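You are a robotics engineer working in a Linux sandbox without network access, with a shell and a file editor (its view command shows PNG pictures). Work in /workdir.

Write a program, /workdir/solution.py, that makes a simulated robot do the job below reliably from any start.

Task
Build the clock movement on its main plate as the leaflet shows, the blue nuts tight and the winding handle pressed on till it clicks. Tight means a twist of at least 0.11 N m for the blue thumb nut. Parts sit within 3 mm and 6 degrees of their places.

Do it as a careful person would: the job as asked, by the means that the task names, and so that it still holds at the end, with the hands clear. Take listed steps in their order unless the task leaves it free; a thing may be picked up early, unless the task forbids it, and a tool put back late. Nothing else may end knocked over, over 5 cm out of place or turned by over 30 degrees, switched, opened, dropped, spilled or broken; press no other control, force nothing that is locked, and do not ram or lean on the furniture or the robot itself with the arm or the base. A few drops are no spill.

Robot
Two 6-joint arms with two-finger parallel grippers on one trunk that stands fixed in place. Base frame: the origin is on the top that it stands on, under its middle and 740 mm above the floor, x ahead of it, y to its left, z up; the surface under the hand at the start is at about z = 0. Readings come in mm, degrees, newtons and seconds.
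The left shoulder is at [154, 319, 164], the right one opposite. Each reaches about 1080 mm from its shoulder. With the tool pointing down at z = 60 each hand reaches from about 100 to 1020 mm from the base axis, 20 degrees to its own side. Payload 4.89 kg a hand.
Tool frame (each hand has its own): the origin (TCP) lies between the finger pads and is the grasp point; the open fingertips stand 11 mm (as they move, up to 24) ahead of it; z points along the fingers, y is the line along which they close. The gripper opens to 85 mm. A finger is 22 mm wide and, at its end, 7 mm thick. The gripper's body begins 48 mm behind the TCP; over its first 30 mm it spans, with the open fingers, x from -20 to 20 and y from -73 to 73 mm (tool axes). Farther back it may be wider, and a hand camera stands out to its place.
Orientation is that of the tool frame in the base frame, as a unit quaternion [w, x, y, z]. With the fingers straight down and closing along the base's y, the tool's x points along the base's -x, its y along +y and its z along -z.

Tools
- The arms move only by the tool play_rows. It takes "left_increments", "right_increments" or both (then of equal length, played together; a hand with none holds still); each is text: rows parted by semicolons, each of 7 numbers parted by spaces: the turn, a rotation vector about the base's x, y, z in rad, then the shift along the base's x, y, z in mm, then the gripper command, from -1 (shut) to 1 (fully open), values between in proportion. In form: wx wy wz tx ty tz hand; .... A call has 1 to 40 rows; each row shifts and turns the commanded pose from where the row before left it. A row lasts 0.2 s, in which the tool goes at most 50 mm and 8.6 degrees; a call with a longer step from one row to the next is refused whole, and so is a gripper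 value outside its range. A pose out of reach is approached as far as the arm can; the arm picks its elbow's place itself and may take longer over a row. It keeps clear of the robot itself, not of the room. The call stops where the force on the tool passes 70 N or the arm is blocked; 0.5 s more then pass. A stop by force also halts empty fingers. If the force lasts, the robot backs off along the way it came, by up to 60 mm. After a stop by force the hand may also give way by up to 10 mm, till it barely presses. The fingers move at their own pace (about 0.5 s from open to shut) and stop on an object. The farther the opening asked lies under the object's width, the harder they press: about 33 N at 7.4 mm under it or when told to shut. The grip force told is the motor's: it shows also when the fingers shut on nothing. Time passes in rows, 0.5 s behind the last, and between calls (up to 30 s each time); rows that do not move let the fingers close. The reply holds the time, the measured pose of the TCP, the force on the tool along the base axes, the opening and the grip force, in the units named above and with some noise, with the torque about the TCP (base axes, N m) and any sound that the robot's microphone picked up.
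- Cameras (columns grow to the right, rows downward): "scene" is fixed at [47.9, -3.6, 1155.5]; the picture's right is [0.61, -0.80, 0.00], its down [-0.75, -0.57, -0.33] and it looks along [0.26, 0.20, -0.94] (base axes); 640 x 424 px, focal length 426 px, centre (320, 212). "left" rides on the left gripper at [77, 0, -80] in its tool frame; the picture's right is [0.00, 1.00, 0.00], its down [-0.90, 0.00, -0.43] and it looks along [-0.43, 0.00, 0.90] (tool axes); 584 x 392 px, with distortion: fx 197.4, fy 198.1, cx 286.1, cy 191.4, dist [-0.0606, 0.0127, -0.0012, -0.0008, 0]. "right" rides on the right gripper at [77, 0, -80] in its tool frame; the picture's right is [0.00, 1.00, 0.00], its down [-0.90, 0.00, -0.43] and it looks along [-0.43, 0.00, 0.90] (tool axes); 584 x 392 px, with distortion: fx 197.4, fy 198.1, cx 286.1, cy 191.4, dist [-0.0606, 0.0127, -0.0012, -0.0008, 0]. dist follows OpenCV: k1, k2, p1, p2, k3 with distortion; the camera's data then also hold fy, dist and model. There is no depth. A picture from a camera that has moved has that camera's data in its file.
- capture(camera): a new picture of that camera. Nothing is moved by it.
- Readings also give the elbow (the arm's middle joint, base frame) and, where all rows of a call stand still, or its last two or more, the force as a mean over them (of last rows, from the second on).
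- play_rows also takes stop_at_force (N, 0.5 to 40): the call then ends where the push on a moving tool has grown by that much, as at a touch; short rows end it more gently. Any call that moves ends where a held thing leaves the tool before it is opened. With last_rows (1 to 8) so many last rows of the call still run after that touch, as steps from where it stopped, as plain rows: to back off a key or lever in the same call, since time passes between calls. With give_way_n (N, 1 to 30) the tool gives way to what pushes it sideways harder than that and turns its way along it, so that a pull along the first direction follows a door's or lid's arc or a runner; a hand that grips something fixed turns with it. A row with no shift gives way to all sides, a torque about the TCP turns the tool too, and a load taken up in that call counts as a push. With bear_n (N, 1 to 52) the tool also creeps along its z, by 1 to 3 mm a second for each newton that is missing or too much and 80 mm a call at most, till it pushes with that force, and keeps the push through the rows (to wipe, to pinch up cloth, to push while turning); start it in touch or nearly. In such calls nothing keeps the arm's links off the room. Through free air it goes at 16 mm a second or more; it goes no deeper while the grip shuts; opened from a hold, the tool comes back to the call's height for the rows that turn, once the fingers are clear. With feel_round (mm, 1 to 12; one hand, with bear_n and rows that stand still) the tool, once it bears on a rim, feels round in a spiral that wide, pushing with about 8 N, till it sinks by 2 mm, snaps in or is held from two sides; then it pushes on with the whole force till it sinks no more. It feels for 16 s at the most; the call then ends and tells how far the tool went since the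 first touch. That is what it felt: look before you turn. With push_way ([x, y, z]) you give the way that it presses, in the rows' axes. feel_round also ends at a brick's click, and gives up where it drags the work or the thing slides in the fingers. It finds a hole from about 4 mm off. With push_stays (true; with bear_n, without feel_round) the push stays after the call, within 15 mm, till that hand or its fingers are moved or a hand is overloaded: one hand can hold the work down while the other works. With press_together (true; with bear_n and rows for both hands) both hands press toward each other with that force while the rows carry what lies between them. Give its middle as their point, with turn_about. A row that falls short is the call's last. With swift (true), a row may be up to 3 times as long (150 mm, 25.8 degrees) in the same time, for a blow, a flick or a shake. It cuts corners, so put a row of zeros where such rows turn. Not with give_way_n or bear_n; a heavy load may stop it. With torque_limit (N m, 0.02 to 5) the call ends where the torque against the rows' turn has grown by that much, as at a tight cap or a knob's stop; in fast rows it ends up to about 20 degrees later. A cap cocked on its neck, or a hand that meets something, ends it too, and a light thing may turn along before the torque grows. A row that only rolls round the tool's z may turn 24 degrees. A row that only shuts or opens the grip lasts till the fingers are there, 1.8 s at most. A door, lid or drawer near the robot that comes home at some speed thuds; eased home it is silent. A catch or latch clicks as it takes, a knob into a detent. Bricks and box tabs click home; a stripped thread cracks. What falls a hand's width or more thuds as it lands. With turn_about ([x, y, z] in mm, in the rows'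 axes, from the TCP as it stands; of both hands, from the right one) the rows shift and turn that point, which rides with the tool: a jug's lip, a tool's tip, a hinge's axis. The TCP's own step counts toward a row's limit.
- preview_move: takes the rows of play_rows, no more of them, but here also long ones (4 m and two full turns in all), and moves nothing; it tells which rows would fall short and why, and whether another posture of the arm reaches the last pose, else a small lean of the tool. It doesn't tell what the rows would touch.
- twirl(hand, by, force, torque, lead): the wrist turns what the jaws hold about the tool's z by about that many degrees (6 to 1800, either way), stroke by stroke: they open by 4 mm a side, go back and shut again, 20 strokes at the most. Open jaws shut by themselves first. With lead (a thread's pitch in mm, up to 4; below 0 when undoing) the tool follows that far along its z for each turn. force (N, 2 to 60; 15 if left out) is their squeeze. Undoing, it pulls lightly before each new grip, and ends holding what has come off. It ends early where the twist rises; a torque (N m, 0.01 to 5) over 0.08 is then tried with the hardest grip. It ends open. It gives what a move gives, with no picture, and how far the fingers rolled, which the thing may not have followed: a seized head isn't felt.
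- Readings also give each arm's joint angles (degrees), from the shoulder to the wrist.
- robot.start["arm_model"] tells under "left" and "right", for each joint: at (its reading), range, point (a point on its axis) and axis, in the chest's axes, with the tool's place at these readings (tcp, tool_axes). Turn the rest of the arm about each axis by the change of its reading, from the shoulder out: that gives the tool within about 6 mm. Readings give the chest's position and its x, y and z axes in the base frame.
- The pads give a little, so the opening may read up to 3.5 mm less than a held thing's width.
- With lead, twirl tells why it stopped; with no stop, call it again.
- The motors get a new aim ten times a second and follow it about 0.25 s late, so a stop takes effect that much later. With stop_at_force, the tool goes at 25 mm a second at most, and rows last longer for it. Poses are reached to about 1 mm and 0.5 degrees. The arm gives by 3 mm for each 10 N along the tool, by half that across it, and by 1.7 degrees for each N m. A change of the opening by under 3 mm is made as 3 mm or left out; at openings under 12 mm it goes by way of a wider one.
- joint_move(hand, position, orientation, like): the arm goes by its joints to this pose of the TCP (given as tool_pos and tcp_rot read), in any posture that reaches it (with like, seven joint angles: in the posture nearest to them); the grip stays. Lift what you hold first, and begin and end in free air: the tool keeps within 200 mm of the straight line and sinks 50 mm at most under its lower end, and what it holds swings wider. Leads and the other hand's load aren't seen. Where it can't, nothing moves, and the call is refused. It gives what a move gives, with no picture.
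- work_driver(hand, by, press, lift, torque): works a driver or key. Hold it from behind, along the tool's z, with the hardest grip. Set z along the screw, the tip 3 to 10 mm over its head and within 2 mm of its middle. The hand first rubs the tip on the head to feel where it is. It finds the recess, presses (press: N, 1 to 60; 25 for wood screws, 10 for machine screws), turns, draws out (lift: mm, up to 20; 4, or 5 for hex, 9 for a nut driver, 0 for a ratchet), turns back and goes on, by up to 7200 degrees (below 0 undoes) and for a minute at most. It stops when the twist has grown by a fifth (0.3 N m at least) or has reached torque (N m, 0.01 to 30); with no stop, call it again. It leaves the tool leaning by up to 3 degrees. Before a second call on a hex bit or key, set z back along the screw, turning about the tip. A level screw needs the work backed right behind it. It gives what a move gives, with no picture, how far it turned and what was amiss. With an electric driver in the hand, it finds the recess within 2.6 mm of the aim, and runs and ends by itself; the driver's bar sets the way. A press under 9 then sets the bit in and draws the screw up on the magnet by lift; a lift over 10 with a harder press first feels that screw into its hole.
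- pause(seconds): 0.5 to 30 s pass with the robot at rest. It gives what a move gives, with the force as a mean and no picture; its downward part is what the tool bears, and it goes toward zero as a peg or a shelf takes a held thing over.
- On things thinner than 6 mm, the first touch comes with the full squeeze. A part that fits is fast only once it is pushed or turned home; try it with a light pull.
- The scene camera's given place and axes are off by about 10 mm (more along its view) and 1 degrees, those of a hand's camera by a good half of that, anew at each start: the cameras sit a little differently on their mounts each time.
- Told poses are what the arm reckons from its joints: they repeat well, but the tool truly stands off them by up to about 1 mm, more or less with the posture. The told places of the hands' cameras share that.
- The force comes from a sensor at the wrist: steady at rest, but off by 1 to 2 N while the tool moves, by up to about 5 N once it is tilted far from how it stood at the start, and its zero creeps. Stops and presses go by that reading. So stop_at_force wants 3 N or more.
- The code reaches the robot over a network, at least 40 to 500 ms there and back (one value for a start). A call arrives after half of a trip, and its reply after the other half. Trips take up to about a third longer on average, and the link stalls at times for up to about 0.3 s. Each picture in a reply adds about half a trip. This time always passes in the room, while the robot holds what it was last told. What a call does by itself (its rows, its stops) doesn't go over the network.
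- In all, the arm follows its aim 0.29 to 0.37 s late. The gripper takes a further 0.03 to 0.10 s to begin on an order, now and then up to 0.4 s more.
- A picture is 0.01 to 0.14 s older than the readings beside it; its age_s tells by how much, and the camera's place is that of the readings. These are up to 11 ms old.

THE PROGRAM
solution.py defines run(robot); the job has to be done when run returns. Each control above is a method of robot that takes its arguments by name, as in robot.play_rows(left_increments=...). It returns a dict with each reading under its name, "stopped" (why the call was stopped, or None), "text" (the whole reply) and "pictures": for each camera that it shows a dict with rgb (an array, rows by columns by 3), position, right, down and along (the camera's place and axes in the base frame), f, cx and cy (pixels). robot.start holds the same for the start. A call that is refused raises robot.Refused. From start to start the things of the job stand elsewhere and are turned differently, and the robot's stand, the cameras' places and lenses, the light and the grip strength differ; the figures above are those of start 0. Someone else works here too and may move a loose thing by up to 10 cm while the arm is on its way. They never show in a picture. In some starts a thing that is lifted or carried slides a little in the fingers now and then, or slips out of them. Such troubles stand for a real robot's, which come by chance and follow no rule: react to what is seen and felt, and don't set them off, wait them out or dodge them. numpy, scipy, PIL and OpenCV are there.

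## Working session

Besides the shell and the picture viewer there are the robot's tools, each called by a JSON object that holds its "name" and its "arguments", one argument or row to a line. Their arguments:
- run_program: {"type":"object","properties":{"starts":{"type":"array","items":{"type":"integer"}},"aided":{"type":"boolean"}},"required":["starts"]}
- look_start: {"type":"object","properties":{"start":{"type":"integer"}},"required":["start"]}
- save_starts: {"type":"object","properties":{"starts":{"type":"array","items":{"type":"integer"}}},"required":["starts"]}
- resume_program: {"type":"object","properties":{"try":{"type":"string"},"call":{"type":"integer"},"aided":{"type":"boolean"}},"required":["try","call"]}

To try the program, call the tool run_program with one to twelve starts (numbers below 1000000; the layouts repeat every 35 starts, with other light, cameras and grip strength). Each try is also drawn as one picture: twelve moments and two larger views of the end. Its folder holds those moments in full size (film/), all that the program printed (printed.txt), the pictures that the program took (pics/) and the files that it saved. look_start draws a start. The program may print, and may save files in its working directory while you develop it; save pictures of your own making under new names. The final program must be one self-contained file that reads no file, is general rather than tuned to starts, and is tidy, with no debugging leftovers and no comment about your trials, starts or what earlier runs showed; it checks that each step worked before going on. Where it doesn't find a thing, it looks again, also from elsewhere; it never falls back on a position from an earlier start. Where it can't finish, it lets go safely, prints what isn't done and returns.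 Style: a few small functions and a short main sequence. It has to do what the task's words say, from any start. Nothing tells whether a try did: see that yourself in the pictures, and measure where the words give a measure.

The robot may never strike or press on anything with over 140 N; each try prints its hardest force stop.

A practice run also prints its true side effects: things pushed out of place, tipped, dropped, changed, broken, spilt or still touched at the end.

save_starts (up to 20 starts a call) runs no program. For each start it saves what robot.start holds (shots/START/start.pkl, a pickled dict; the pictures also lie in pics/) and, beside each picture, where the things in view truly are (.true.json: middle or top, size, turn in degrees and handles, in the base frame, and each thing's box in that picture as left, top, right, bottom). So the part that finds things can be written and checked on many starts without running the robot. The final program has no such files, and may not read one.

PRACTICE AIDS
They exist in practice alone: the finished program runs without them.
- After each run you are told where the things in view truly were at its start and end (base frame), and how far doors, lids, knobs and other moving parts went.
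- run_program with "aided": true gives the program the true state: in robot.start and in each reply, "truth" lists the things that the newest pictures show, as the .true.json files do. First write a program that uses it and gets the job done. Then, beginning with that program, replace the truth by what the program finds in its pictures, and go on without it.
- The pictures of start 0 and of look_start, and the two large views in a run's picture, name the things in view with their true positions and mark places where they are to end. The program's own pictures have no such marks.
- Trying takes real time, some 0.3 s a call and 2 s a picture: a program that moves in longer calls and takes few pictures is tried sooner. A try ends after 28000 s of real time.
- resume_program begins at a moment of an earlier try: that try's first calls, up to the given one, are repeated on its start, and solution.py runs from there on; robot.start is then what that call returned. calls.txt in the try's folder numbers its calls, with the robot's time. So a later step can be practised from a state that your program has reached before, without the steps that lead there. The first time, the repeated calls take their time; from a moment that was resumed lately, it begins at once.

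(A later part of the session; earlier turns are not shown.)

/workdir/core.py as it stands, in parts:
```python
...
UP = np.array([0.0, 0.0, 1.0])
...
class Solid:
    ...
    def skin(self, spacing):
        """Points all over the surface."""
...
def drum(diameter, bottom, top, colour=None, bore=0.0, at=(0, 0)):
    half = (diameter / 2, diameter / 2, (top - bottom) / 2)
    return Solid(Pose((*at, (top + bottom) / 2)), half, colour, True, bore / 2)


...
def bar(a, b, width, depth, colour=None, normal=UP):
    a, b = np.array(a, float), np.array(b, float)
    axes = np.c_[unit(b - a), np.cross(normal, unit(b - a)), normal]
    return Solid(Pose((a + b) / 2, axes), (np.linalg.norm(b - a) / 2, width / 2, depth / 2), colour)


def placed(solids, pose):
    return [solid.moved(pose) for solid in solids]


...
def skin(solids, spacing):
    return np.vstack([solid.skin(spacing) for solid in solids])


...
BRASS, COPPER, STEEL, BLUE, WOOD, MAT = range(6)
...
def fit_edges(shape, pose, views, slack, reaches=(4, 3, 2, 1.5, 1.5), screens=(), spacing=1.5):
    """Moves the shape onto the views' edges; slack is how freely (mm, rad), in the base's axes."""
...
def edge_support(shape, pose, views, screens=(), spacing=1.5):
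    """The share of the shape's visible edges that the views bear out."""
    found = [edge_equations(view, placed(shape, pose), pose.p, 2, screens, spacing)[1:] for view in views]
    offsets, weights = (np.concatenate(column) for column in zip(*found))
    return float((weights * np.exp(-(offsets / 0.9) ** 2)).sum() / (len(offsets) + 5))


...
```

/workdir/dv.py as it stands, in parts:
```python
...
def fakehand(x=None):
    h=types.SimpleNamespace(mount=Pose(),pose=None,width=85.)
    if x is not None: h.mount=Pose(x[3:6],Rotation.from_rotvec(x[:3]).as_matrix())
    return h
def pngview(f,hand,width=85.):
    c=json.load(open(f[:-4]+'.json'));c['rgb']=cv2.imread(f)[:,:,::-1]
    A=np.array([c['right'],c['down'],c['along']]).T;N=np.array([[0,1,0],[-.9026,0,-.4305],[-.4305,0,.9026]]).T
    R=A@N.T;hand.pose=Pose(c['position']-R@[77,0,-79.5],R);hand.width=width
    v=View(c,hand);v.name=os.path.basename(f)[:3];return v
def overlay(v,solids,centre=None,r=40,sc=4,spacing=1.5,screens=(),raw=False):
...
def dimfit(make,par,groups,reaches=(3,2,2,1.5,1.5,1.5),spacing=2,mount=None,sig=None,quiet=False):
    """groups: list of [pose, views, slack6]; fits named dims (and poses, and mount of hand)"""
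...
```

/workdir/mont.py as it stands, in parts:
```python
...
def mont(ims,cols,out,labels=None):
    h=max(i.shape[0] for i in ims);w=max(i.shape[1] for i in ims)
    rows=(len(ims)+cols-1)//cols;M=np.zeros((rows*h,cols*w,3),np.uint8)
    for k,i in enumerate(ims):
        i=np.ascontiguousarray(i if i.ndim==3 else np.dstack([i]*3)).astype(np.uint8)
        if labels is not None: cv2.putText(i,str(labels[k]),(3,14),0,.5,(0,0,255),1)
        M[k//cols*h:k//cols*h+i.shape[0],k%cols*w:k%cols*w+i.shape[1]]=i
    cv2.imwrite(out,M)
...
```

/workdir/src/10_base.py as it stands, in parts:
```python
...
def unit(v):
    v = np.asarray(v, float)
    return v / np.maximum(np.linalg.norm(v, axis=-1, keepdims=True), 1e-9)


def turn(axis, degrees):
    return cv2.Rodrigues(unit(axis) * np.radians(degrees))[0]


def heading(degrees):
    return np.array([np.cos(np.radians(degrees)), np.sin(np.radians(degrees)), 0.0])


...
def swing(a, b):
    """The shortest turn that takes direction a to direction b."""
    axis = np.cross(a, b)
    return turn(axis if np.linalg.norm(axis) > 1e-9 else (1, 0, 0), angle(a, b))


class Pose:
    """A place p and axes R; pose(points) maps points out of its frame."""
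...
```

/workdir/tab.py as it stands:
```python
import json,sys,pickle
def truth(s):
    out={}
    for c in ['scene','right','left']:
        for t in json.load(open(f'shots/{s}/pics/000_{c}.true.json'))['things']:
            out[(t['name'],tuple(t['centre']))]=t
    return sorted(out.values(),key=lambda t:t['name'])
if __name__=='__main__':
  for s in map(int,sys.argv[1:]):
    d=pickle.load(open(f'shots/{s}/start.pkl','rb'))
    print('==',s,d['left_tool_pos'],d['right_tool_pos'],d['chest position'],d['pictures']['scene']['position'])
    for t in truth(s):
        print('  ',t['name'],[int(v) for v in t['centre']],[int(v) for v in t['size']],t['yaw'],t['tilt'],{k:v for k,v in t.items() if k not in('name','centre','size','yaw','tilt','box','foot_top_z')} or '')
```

View /workdir/v/leaflet.png

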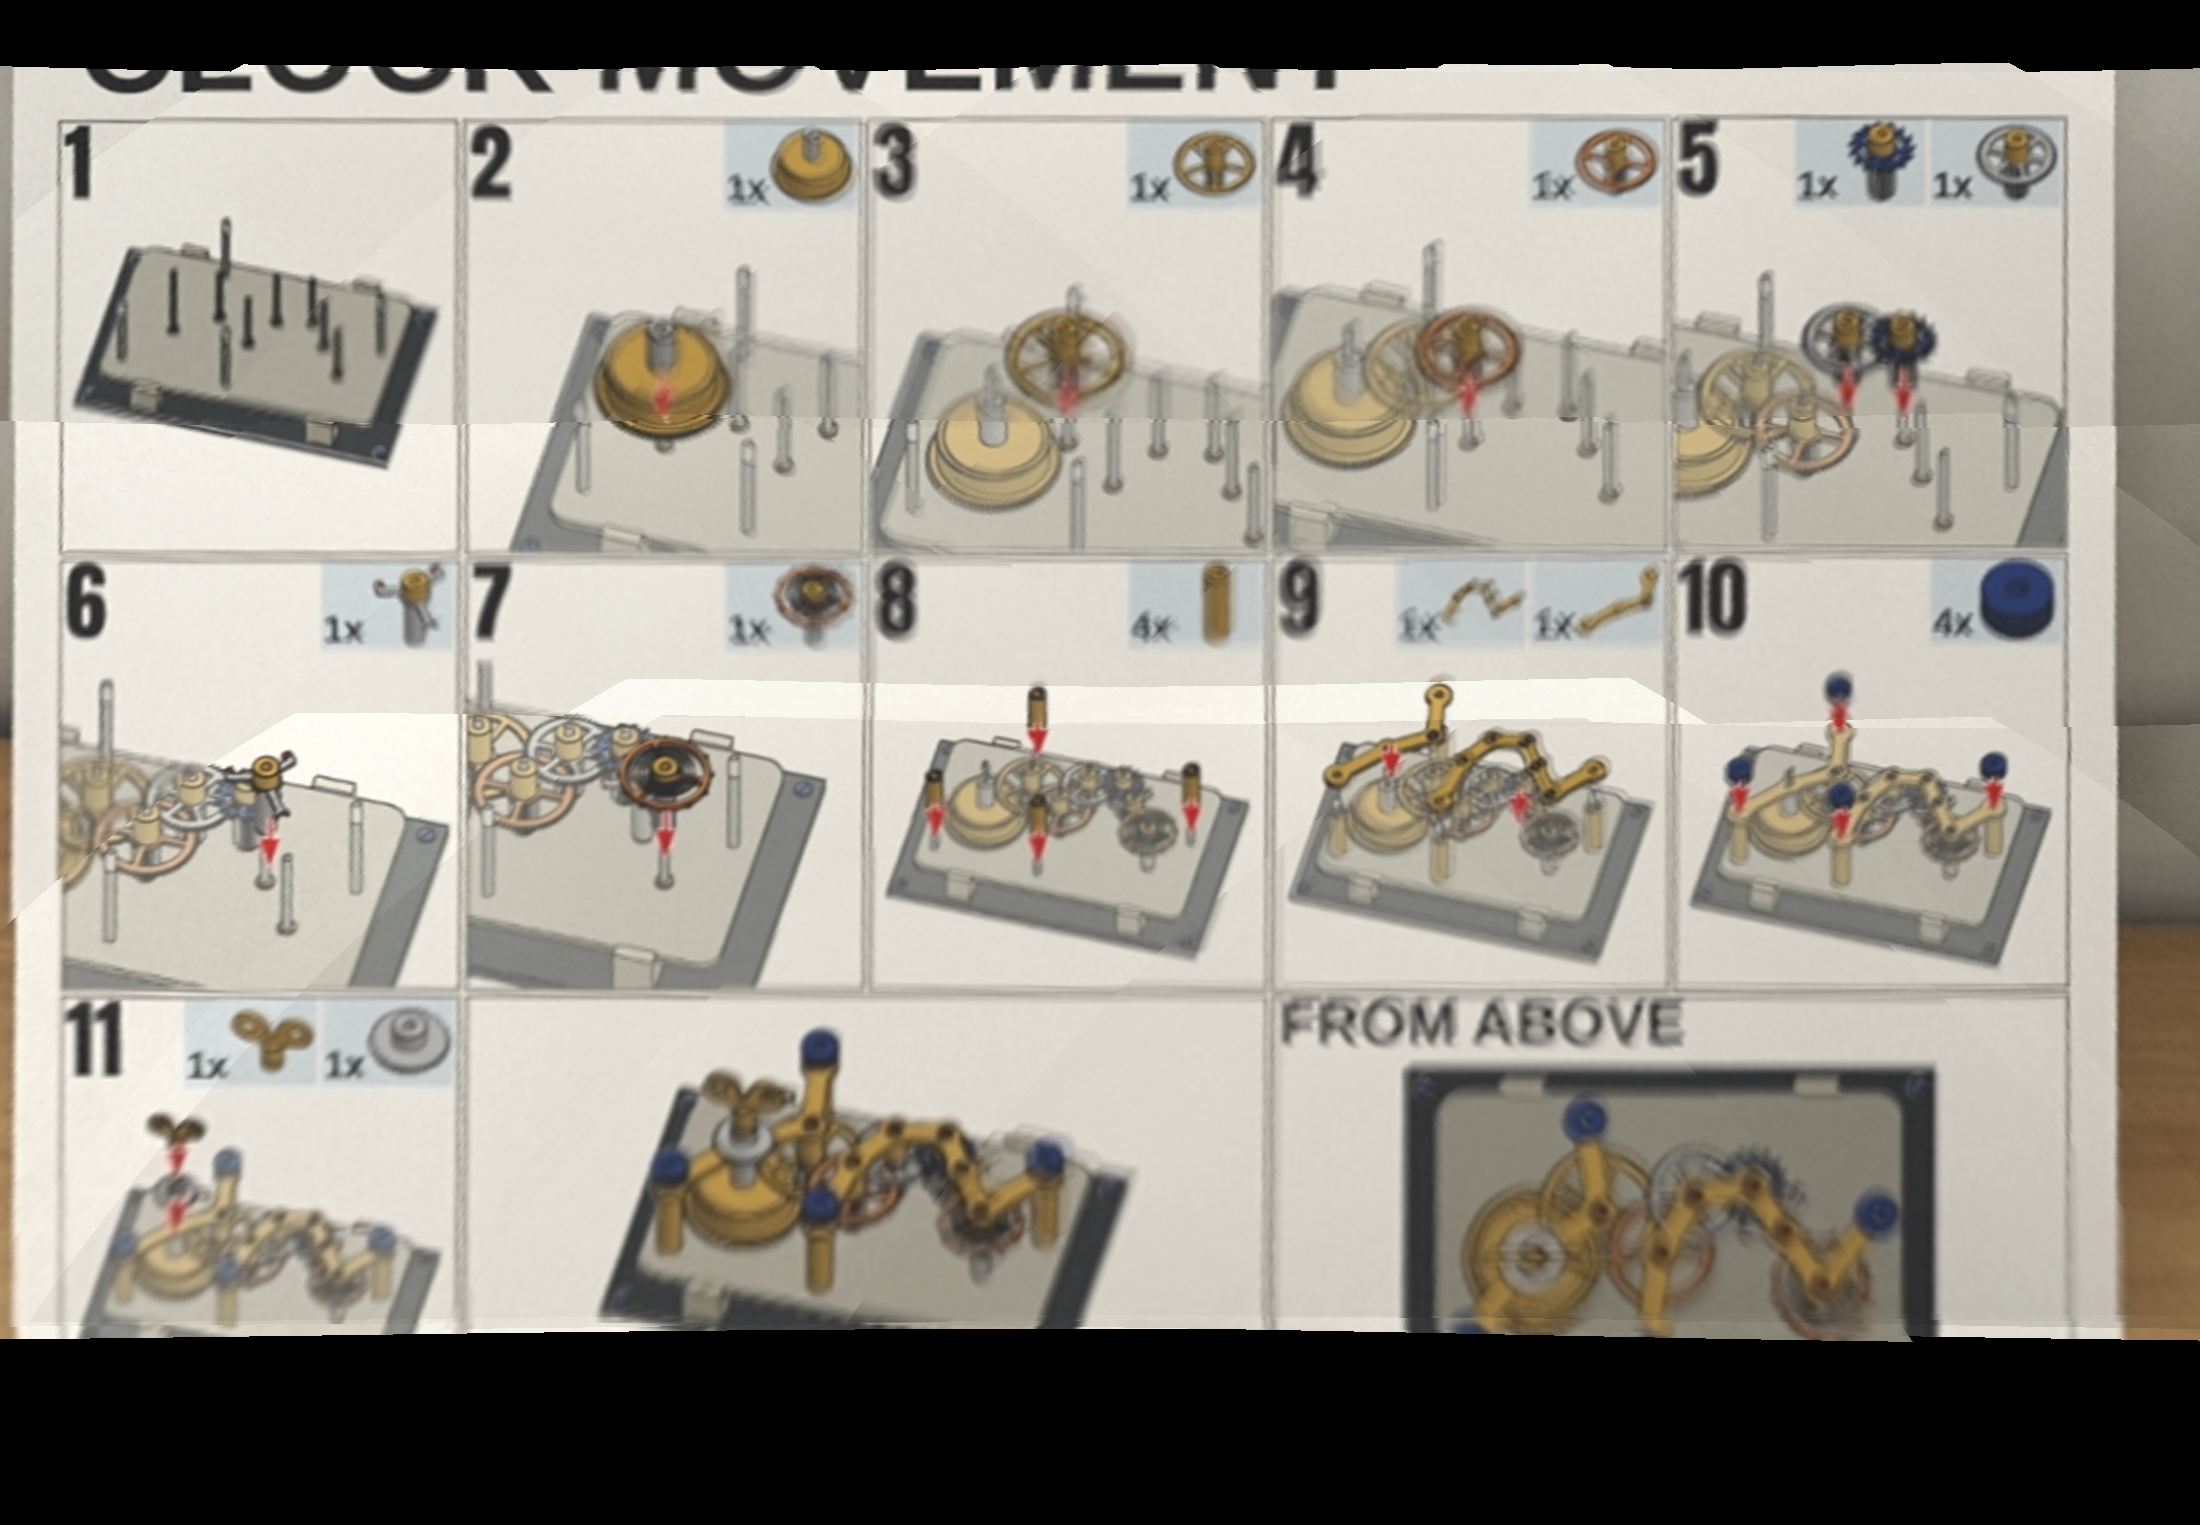

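View /workdir/start0/pics/000_scene.png

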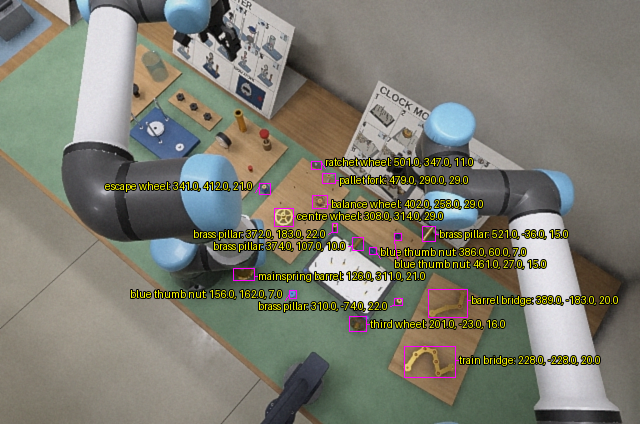

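```bash
cd /workdir && python3 tab.py 0 && ls runs/008_start0/pics/*.png runs/007_start0/pics/*.png runs/006_start0/pics/*.png | xargs -n1 basename | tr '\n' ' '; cat mont.py; cat shots/0/pics/000_right.true.json | head -c 2500
```

```text
== 0 [478.7, 627.1, 333.0] [471.8, 49.7, 290.2] [0.1, 0.1, 164.1] [  47.9   -3.6 1155.5]
   balance wheel [402, 258, 29] [40, 39, 42] -90.0 0 
   barrel bridge [389, -183, 20] [73, 110, 4] -82.0 0 
   blue thumb nut [386, 60, 7] [18, 17, 13] 46.0 0 
   blue thumb nut [461, 27, 15] [18, 17, 13] -76.0 0 
   blue thumb nut [156, 162, 7] [18, 17, 13] 178.0 0 
   brass pillar [310, -74, 22] [12, 12, 44] 165.0 0 
   brass pillar [521, -36, 15] [12, 12, 44] -40.0 66 
   brass pillar [372, 183, 22] [12, 12, 44] 127.0 0 
   brass pillar [374, 107, 10] [12, 12, 44] 65.0 79 
   centre wheel [308, 314, 29] [51, 49, 42] -37.0 0 
   escape wheel [341, 412, 21] [28, 28, 42] 172.0 0 
   mainspring barrel [126, 311, 21] [57, 56, 42] -10.0 0 
   pallet fork [479, 290, 29] [32, 32, 42] -92.0 0 
   ratchet wheel [501, 347, 11] [30, 28, 11] -103.0 25 
   third wheel [201, -23, 16] [44, 43, 42] 137.0 55 
   train bridge [228, -228, 20] [116, 85, 4] -82.0 0 
000_left.png 000_right.png 000_scene.png 003_right.png 006_right.png 008_right.png 011_right.png 013_right.png 016_right.png 018_right.png 020_right.png 023_right.png 025_right.png 028_right.png 030_right.png 033_right.png 035_right.png 038_right.png 040_right.png 043_right.png 045_right.png 049_right.png 051_right.png 054_right.png 056_right.png 061_right.png 066_right.png 071_right.png 074_right.png 076_right.png 079_right.png 081_right.png 084_right.png 086_right.png 087_scene.png 000_left.png 000_right.png 000_scene.png 006_right.png 009_right.png 012_right.png 018_right.png 028_left.png 031_left.png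 052_right.png 054_right.png 063_right.png 072_left.png 075_left.png 092_right.png 095_right.png 103_right.png 111_left.png 114_left.png 132_right.png 134_right.png 142_right.png 150_left.png 152_left.png 170_right.png 172_right.png 180_right.png 188_left.png 190_left.png 193_left.png 209_right.png 211_right.png 219_right.png 226_left.png 228_left.png 232_left.png 247_right.png 249_right.png 257_right.png 265_left.png 267_left.png 282_right.png 284_right.png 291_right.png 299_left.png 301_left.png 000_left.png 000_right.png 000_scene.png 003_scene.png 033_right.png 038_right.png 042_right.png 047_right.png 052_right.png 057_right.png 062_right.png 067_right.png 072_right.png 077_right.png 082_right.png 087_right.png 092_right.png 097_right.png 102_right.png 107_right.png 112_right.png 116_right.png 121_right.png 126_right.png 130_right.png 135_right.png 140_right.png 144_right.png 149_right.png 154_right.png 164_left.png 168_left.png 170_left.png import sys,cv2,glob,numpy as np,os
def mont(ims,cols,out,labels=None):
    h=max(i.shape[0] for i in ims);w=max(i.shape[1] for i in ims)
    rows=(len(ims)+cols-1)//cols;M=np.zeros((rows*h,cols*w,3),np.uint8)
    for k,i in enumerate(ims):
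        i=np.ascontiguousarray(i if i.ndim==3 else np.dstack([i]*3)).astype(np.uint8)
        if labels is not None: cv2.putText(i,str(labels[k]),(3,14),0,.5,(0,0,255),1)
        M[k//cols*h:k//cols*h+i.shape[0],k%cols*w:k%cols*w+i.shape[1]]=i
    cv2.imwrite(out,M)
if __name__=='__main__':
    fs=sys.argv[3:]; s=float(sys.argv[2])
    mont([cv2.resize(cv2.imread(f),None,fx=s,fy=s,interpolation=cv2.INTER_CUBIC if s>1 else cv2.INTER_AREA) for f in fs],int(sys.argv[1]),'v/m.png',[os.path.basename(f)[:-4] for f in fs])
{"time_s": 0.0, "things": [{"name": "mainspring barrel", "centre": [126.0, 311.0, 21.0], "size": [57.0, 56.0, 42.0], "yaw": -10.0, "tilt": 0, "foot_top_z": [0.0, 42.0]}, {"name": "centre wheel", "centre": [308.0, 314.0, 29.0], "size": [51.0, 49.0, 42.0], "yaw": -37.0, "tilt": 0, "foot_top_z": [8.0, 50.0], "box": [448, 14, 488, 61]}, {"name": "third wheel", "centre": [201.0, -23.0, 16.0], "size": [44.0, 43.0, 42.0], "yaw": 137.0, "tilt": 55, "foot_top_z": [-21.0, 53.0]}, {"name": "escape wheel", "centre": [341.0, 412.0, 21.0], "size": [28.0, 28.0, 42.0], "yaw": 172.0, "tilt": 0, "foot_top_z": [0.0, 42.0], "box": [498, 54, 535, 78]}, {"name": "pallet fork", "centre": [479.0, 290.0, 29.0], "size": [32.0, 32.0, 42.0], "yaw": -92.0, "tilt": 0, "foot_top_z": [8.0, 50.0], "box": [408, 146, 433, 164]}, {"name": "balance wheel", "centre": [402.0, 258.0, 29.0], "size": [40.0, 39.0, 42.0], "yaw": -90.0, "tilt": 0, "foot_top_z": [8.0, 50.0], "box": [404, 91, 434, 122]}, {"name": "ratchet wheel", "centre": [501.0, 347.0, 11.0], "size": [30.0, 28.0, 11.0], "yaw": -103.0, "tilt": 25, "foot_top_z": [-1.0, 24.0], "box": [429, 156, 447, 168]}, {"name": "barrel bridge", "centre": [389.0, -183.0, 20.0], "size": [73.0, 110.0, 4.0], "yaw": -82.0, "tilt": 0, "foot_top_z": [18.0, 22.0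], "box": [124, 54, 155, 132]}, {"name": "train bridge", "centre": [228.0, -228.0, 20.0], "size": [116.0, 85.0, 4.0], "yaw": -82.0, "tilt": 0, "foot_top_z": [18.0, 22.0], "box": [44, -15, 115, 3]}, {"name": "brass pillar", "centre": [310.0, -74.0, 22.0], "size": [12.0, 12.0, 44.0], "yaw": 165.0, "tilt": 0, "foot_top_z": [0.0, 44.0], "box": [190, 26, 210, 45]}, {"name": "brass pillar", "centre": [521.0, -36.0, 15.0], "size": [12.0, 12.0, 44.0], "yaw": -40.0, "tilt": 66, "foot_top_z": [-2.0, 31.0], "box": [236, 159, 243, 183]}, {"name": "brass pillar", "centre": [372.0, 183.0, 22.0], "size": [12.0, 12.0, 44.0], "yaw": 127.0, "tilt": 0, "foot_top_z": [0.0, 44.0], "box": [361, 79, 379, 90]}, {"name": "brass pillar", "centre": [374.0, 107.0, 10.0], "size": [12.0, 12.0, 44.0], "yaw": 65.0, "tilt": 79, "foot_top_z": [-2.0, 22.0], "box": [315, 70, 326, 101]}, {"name": "blue thumb nut", "centre": [386.0, 60.0, 7.0], "size": [18.0, 17.0, 13.0], "yaw": 46.0, "tilt": 0, "foot_top_z": [0.0, 13.0], "box": [286, 87, 297, 99]}, {"name": "blue thumb nut", "centre": [461.0, 27.0, 15.0], "size": [18.0, 17.0, 13.0], "yaw": -76.0, "tilt": 0, "foot_top_z": [8.0, 21.0], "box": [266, 134, 277, 146]}, {"name": "blue thumb nu
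```

```bash
cd /workdir && cat > t.py <<'E'
from dv import *
h=fakehand(np.load('mount0R.npy'))
def V(run,n,w): return pngview(f'runs/{run}_start0/pics/{n:03d}_right.png',h,w)
ims=[];lab=[]
for run,ns,c,w in [('008',(33,38,42),(126,311,21),85),('008',(47,52,57),(226,394,29),85),('008',(62,67,72),(341,412,21),85),('008',(77,82,87),(501,347,11),85),('008',(92,97,102,107),(415,-15,25),85),('008',(112,116,121,126),(201,-23,16),85),('007',(170,172,180),(479,290,29),30),('007',(209,211),(402,258,29),30)]:
    for n in ns:
        v=V(run,n,w); ims.append(overlay(v,[],np.array(c,float),r=55,sc=3,raw=True)); lab.append(f'{run}/{n}')
mont(ims,5,'v/m.png',lab)
E
python3 t.py
```

```text
(no output)
```

View /workdir/v/m.png

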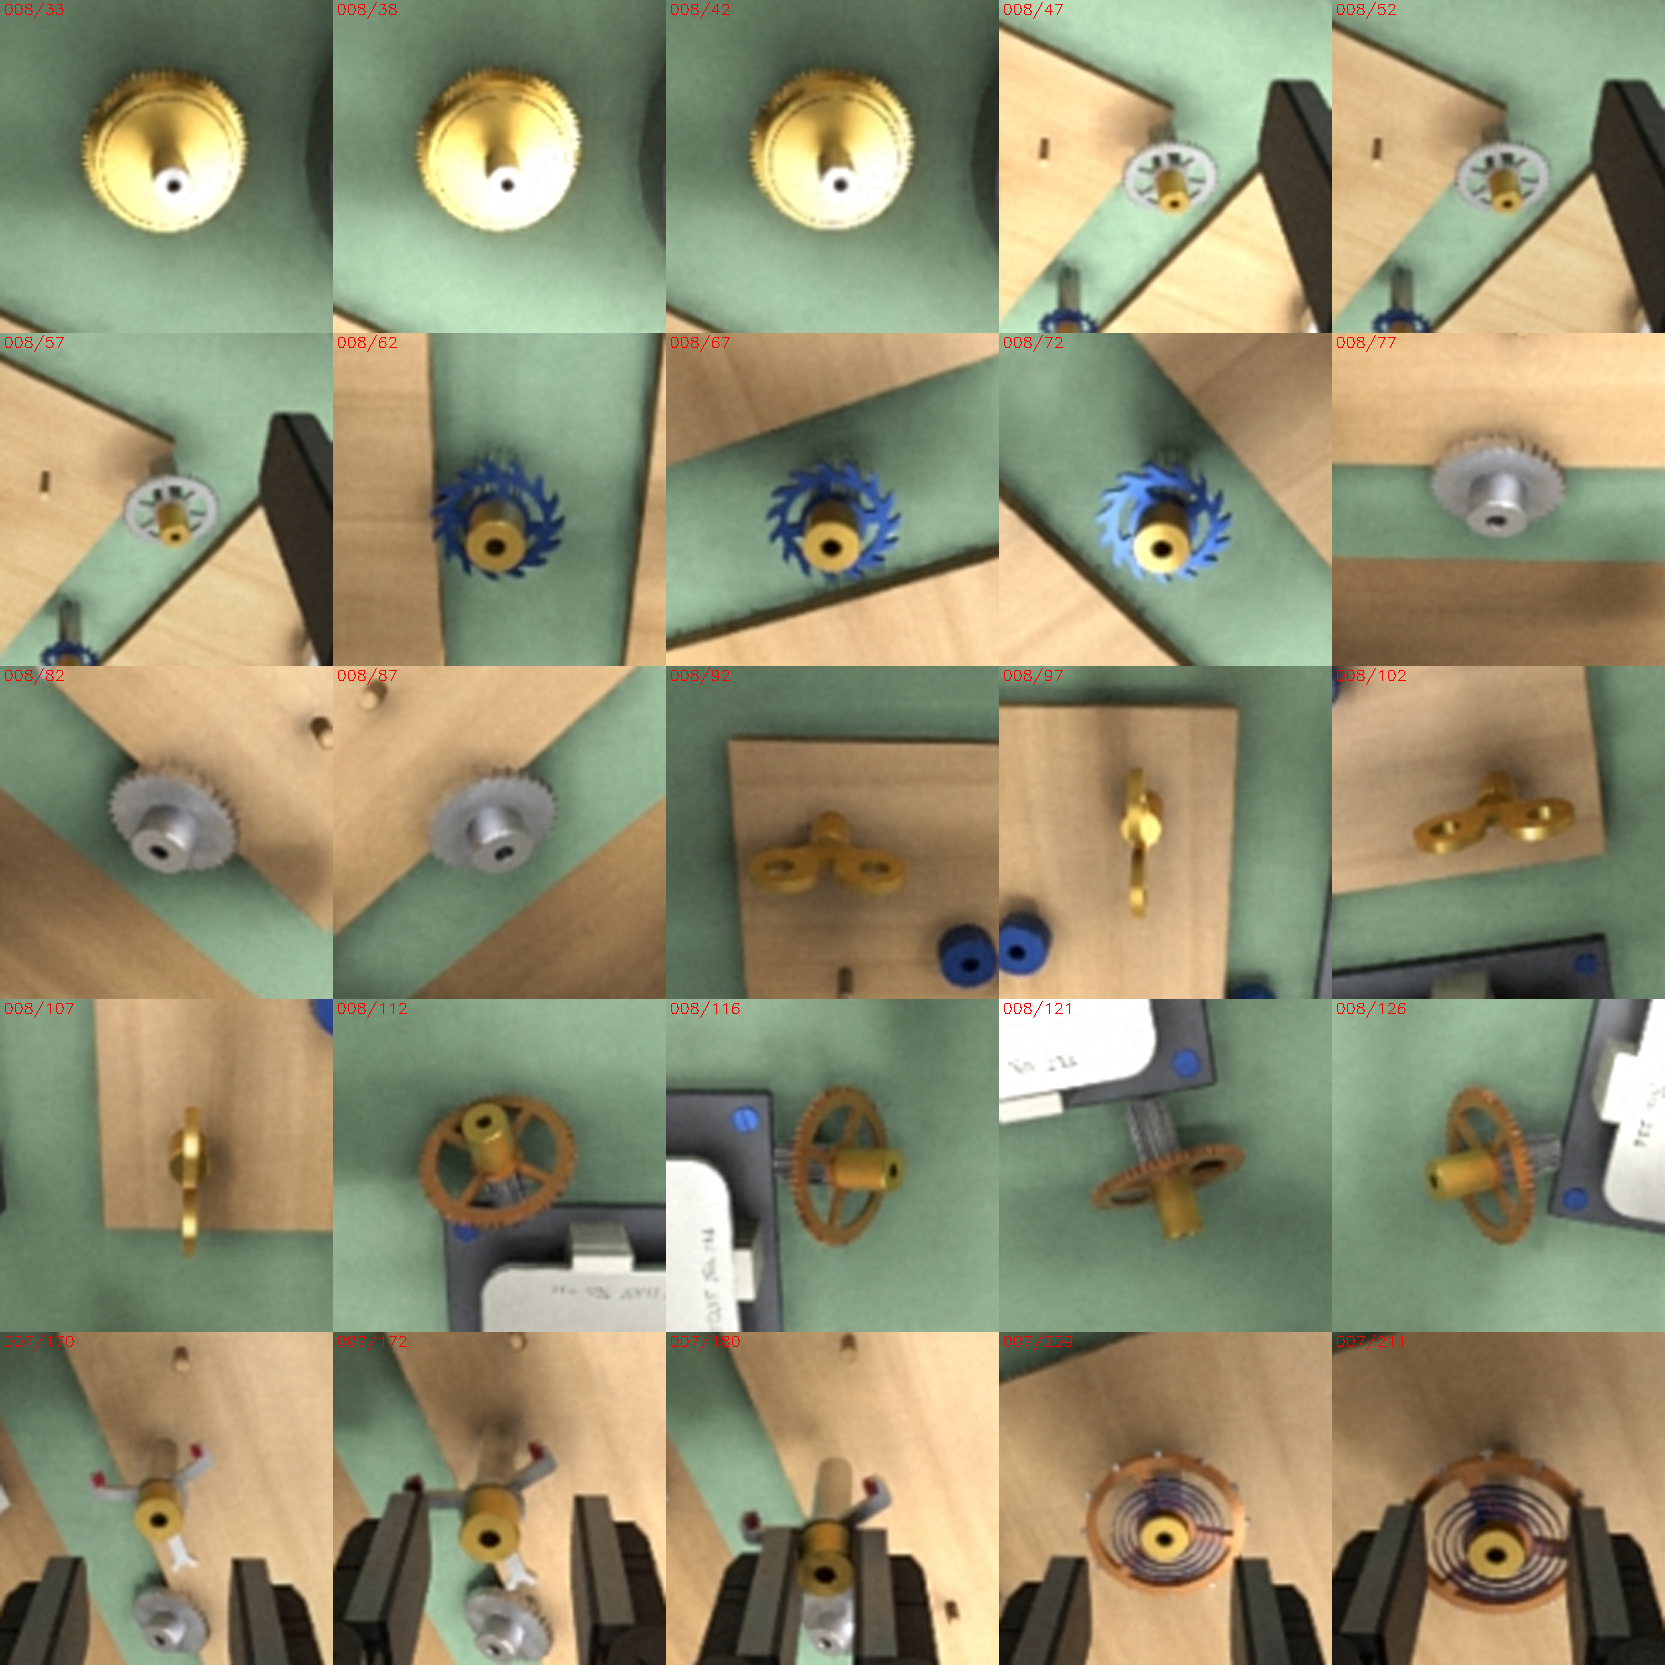

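```bash
cd /workdir && cat > t.py <<'E'
from dv import *
h=fakehand(np.load('mount0R.npy'))
def V(run,n,w): return pngview(f'runs/{run}_start0/pics/{n:03d}_right.png',h,w)
def spokes(n,r0,r1,w,z0,z1,c,a0=0): return [bar(heading(a0+360*k/n)*r0+UP*(z0+z1)/2,heading(a0+360*k/n)*r1+UP*(z0+z1)/2,w,z1-z0,c) for k in range(n)]
def wheel(c): return lambda p:[drum(p['dp'],0,p['z0'],STEEL),drum(p['d'],p['z0'],p['z0']+p['t'],c,bore=p['di']),drum(p['dh'],p['z0']+p['t'],42,BRASS,bore=p['b'])]
ims=[]
UPR=[3,3,.01,1e-4,1e-4,1e-4]
def go(make,par,pose,views,sl=UPR,r=50):
    pose=fit_edges(make(par),pose,views,sl,reaches=(6,4,3,2))
    g=[[pose,views,sl]];o=dimfit(make,par,g,spacing=1)
    for v in views[:5]: ims.append(overlay(v,placed(make(o),g[0][0]),g[0][0]((0,0,20)),r=r,sc=3))
go(wheel(BLUE),dict(dp=12,z0=30,t=2.5,d=26,di=17,dh=12,b=4.4),Pose((341,412,0)),[V('008',n,85) for n in (62,67,72,52)])
go(wheel(STEEL),dict(dp=12,z0=27,t=2.5,d=37,di=28,dh=12,b=4.4),Pose((226,394,8)),[V('008',n,85) for n in (52,67,62,72)])
go(wheel(BRASS),dict(dp=12,z0=19,t=3,d=50,di=40,dh=12,b=4.4),Pose((308,314,8)),[V('007',n,30) for n in (52,54)]+[V('008',n,85) for n in (52,62,67,72)])
a=np.array([np.sin(np.radians(55))*np.cos(np.radians(200)),np.sin(np.radians(55))*np.sin(np.radians(200)),np.cos(np.radians(55))])
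vs=[V('008',n,85) for n in (112,116,121,126)]
best=None
for az in range(0,360,10):
    a=heading(az)*np.sin(np.radians(55))+UP*np.cos(np.radians(55));P=Pose(np.array([201,-23,16])-21*a,swing(UP,a))
    s=edge_support(wheel(COPPER)(dict(dp=12,z0=23,t=2.5,d=43,di=34,dh=12,b=4.4)),P,vs)
    if best is None or s>best[0]: best=(s,az,P)
print(best[:2])
go(wheel(COPPER),dict(dp=12,z0=23,t=2.5,d=43,di=34,dh=12,b=4.4),best[2],vs,[3,3,3,.1,.1,.1])
go(lambda p:[drum(p['d'],p['z0'],p['z1'],BRASS),drum(p['dd'],p['z1'],p['z2'],BRASS),drum(p['dh'],p['z2'],42,STEEL,bore=p['b'])],dict(d=56,z0=0,z1=4,dd=50,z2=16,dh=12,b=4.4),Pose((126,311,0)),[V('008',33,85),V('007',6,30),V('007',9,30),V('007',12,30)])
mont(ims,5,'v/m.png')
E
python3 t.py
```

```text
{'dp': 11.04, 'z0': 32.2, 't': 0.44, 'd': 25.17, 'di': 15.4, 'dh': 11.64, 'b': 3.75} [(array([340.62, 412.13,   0.  ]), np.float64(0.0))]
{'dp': 11.96, 'z0': 28.37, 't': 1.69, 'd': 36.86, 'di': 29.2, 'dh': 11.59, 'b': 3.97} [(array([225.41, 394.09,   8.  ]), np.float64(0.0))]
{'dp': 11.34, 'z0': 20.57, 't': 2.23, 'd': 50.01, 'di': 41.93, 'dh': 11.65, 'b': 3.73} [(array([307.4, 314. ,   8. ]), np.float64(0.0))]
(0.39073568192816377, 190)
{'dp': 12.8, 'z0': 24.58, 't': 1.13, 'd': 45.88, 'di': 34.76, 'dh': 11.45, 'b': 3.77} [(array([218.01, -19.42,   4.54]), np.float64(55.8))]
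{'d': 57.83, 'z0': 3.76, 'z1': 3.99, 'dd': 50.25, 'z2': 17.7, 'dh': 12.22, 'b': 3.27} [(array([125.61, 311.45,  -0.  ]), np.float64(0.0))]
```

View /workdir/v/m.png

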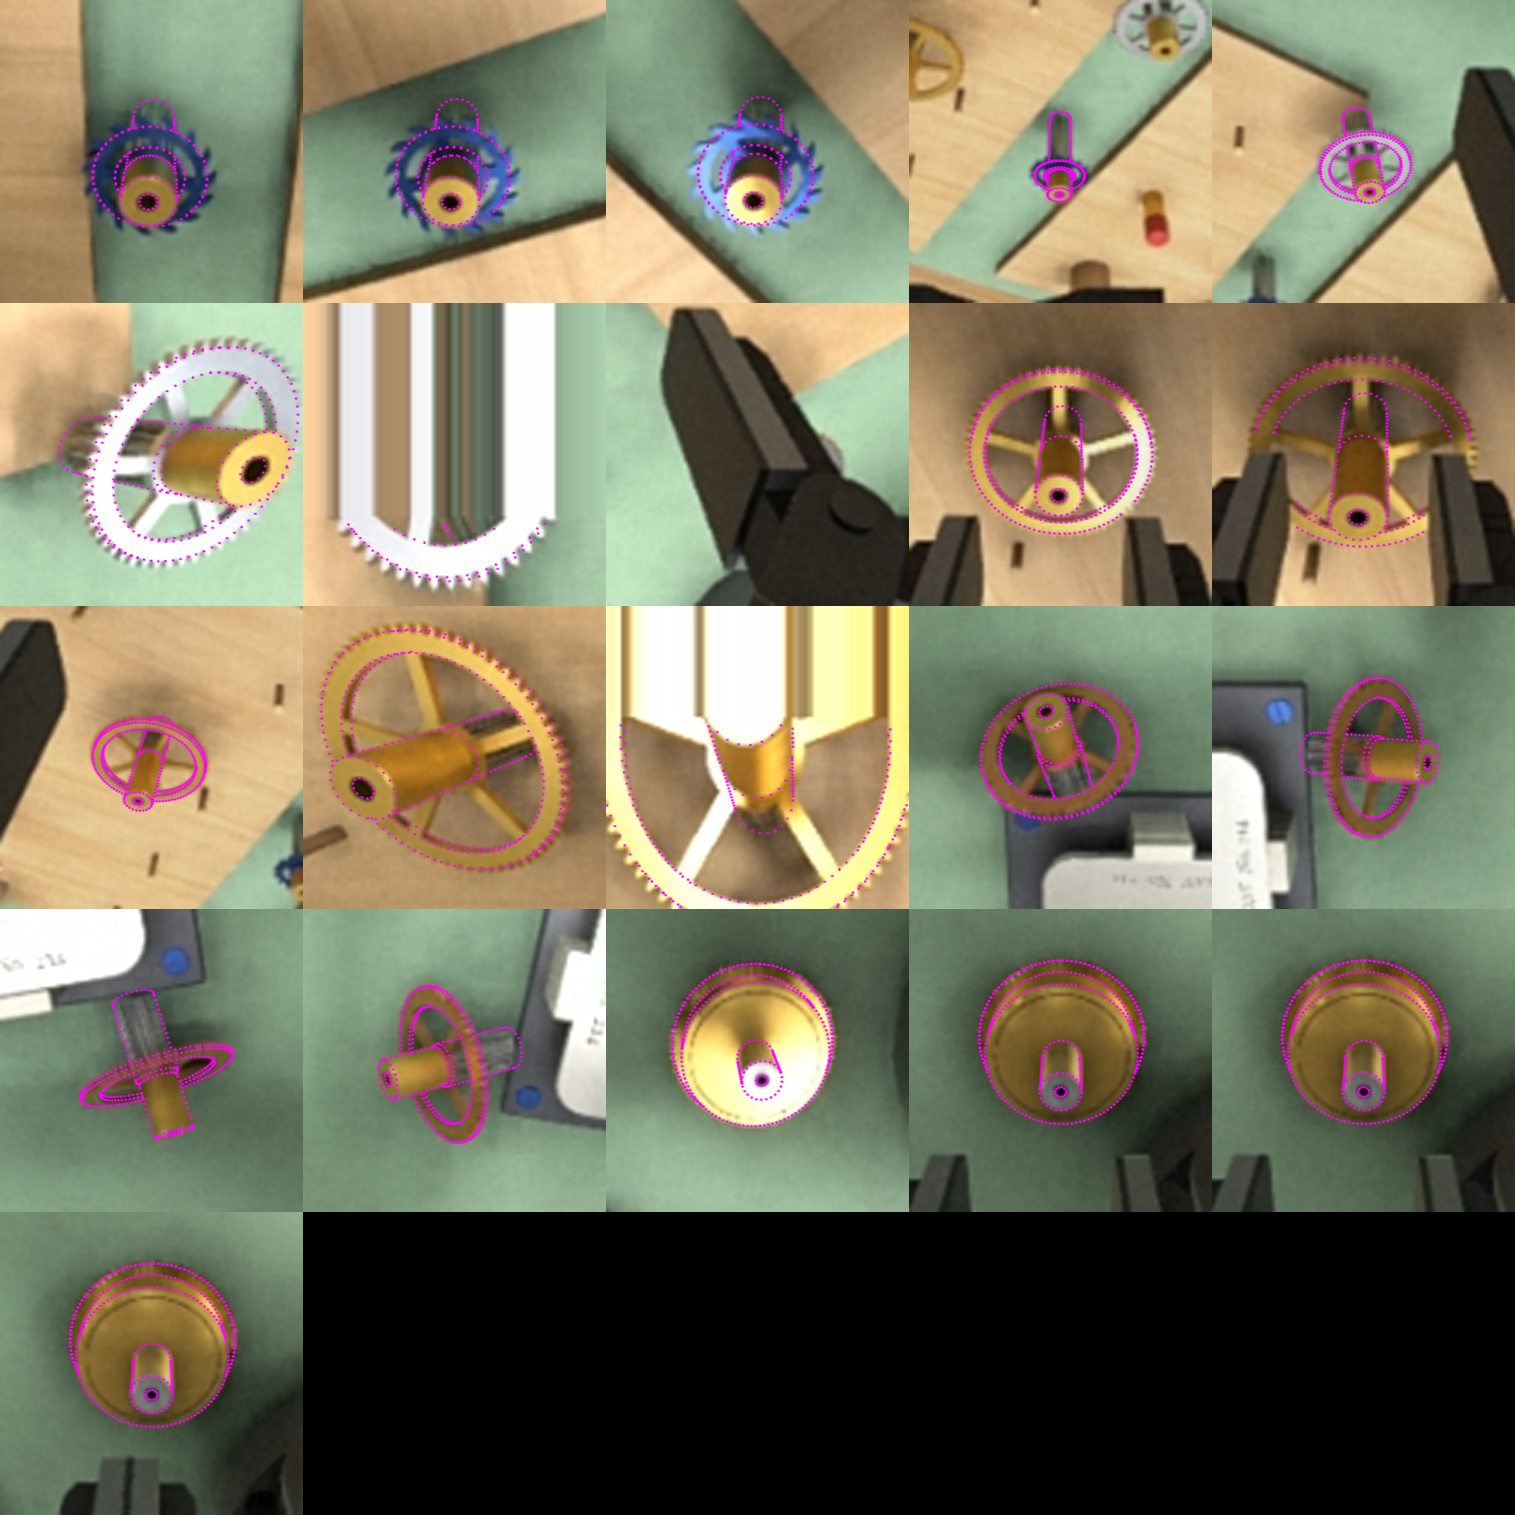

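```bash
cd /workdir && cat > t.py <<'E'
from dv import *
h=fakehand(np.load('mount0R.npy'))
def V(run,n,w): return pngview(f'runs/{run}_start0/pics/{n:03d}_right.png',h,w)
ims=[]
for ns,c in [((130,135,140),(389,-183,20)),((144,149,154),(228,-228,20))]:
    for n in ns: ims.append(overlay(V('008',n,85),[],np.array(c,float),r=130,sc=2,raw=True))
mont(ims,3,'v/m.png')
E
python3 t.py
```

```text
(no output)
```

View /workdir/v/m.png

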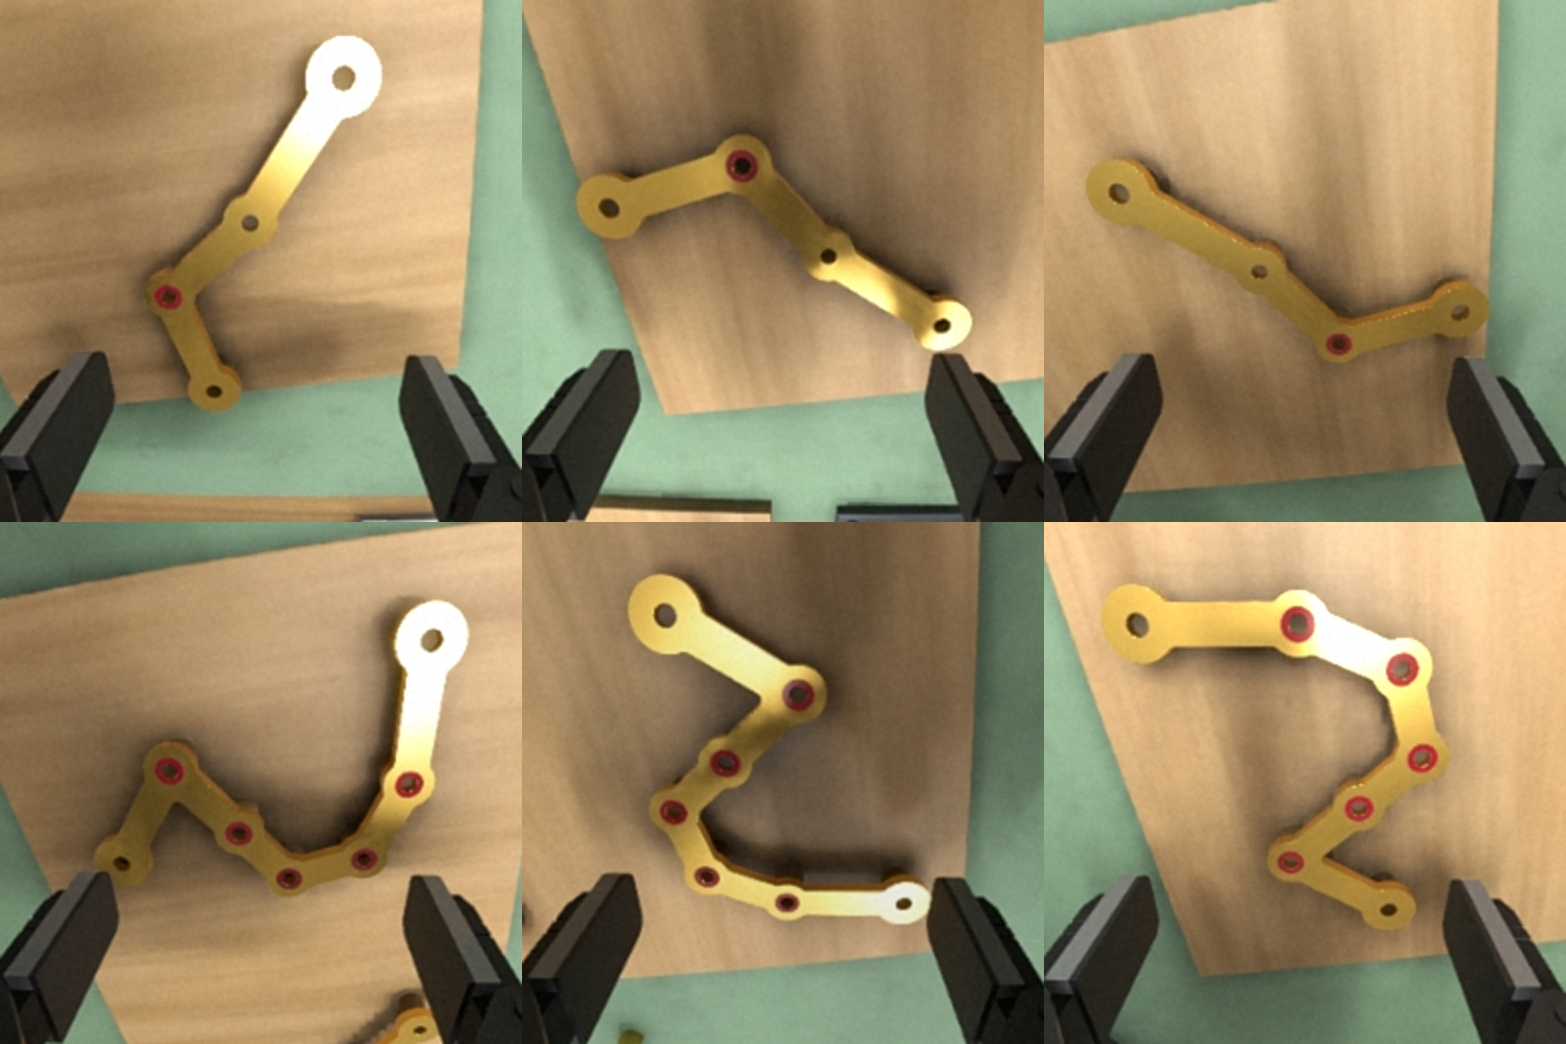

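```bash
cd /workdir && cat > t.py <<'E'
from dv import *
h=fakehand(np.load('mount0R.npy'))
def V(run,n,w): return pngview(f'runs/{run}_start0/pics/{n:03d}_right.png',h,w)
P0=dict(barrel=(-58,-8),centre=(-29.74,11.78),third=(-4.21,-6.21),fourth=(9.8,18.09),escape=(34.28,22.39),fork=(47.43,3.63),balance=(63.52,-19.36),s0=(-86,-41),s1=(-36,50),s2=(-10,-45),s3=(87.6,10.2))
def mk(names):
    def make(p):
        pts=[np.array([p[n+'x'],p[n+'y'],2.]) for n in names]
        s=[drum(p['D'] if n[0]=='s' else p['d'],0,4,BRASS,bore=p['B'] if n[0]=='s' else p['b'],at=q[:2]) for n,q in zip(names,pts)]
        return s+[bar(a+unit(b-a)*4,b-unit(b-a)*4,p['w'],4,BRASS) for a,b in zip(pts,pts[1:])]
    return make
ims=[]
for names,ns,c in [(('s0','barrel','centre','s1'),(130,135,140),(389,-183,18)),(('s2','third','fourth','escape','fork','balance','s3'),(144,149,154),(228,-228,18))]:
    par=dict(D=18,d=14,B=5.4,b=4.2,w=10)
    for n in names: par[n+'x'],par[n+'y']=P0[n]
    make=mk(names);vs=[V('008',n,85) for n in ns]
    sk=skin(make(par),2);mid=(sk.min(0)+sk.max(0))/2*[1,1,0]
    R=turn(UP,-82);pose=Pose(c-R@mid,R);sl=[3,3,1,.01,.01,.05]
    pose=fit_edges(make(par),pose,vs,sl,reaches=(8,6,4,3,2))
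    g=[[pose,vs,sl]];o=dimfit(make,par,g,spacing=1)
    A=np.array([P0[n] for n in names]);B=np.array([(o[n+'x'],o[n+'y']) for n in names]);print(B-A, np.linalg.norm(np.diff(B,axis=0),axis=1),np.linalg.norm(np.diff(A,axis=0),axis=1),np.linalg.norm(A[0]-A[-1]),np.linalg.norm(B[0]-B[-1]))
    for v in vs: ims.append(overlay(v,placed(make(o),g[0][0]),np.array(c,float),r=130,sc=2))
mont(ims,3,'v/m.png')
E
python3 t.py
```

```text
{'D': 17.93, 'd': 14.96, 'B': 5.27, 'b': 4.16, 'w': 10.09, 's0x': -85.73, 's0y': -40.66, 'barrelx': -57.93, 'barrely': -7.92, 'centrex': -30.01, 'centrey': 11.72, 's1x': -36.08, 's1y': 49.64} [(array([ 392.08, -241.78,   18.08]), np.float64(1.1))]
[[ 0.27  0.34]
 [ 0.07  0.08]
 [-0.27 -0.06]
 [-0.08 -0.36]] [42.95 34.14 38.4 ] [43.28 34.49 38.73] 103.83159442096611 103.04956331785205
{'D': 17.97, 'd': 15.03, 'B': 5.33, 'b': 4.2, 'w': 10.15, 's2x': -9.59, 's2y': -44.73, 'thirdx': -3.94, 'thirdy': -6.1, 'fourthx': 10.02, 'fourthy': 17.97, 'escapex': 34.26, 'escapey': 22.21, 'forkx': 47.39, 'forky': 3.59, 'balancex': 63.45, 'balancey': -19.15, 's3x': 86.83, 's3y': 9.95} [(array([ 233.39, -188.67,   18.74]), np.float64(0.1))]
[[ 0.41  0.27]
 [ 0.27  0.11]
 [ 0.22 -0.12]
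 [-0.02 -0.18]
 [-0.04 -0.04]
 [-0.07  0.21]
 [-0.77 -0.25]] [39.04 27.83 24.61 22.78 27.84 37.33] [39.22 28.05 24.85 22.91 28.06 38.13] 112.12849771579035 110.84547261841594
```

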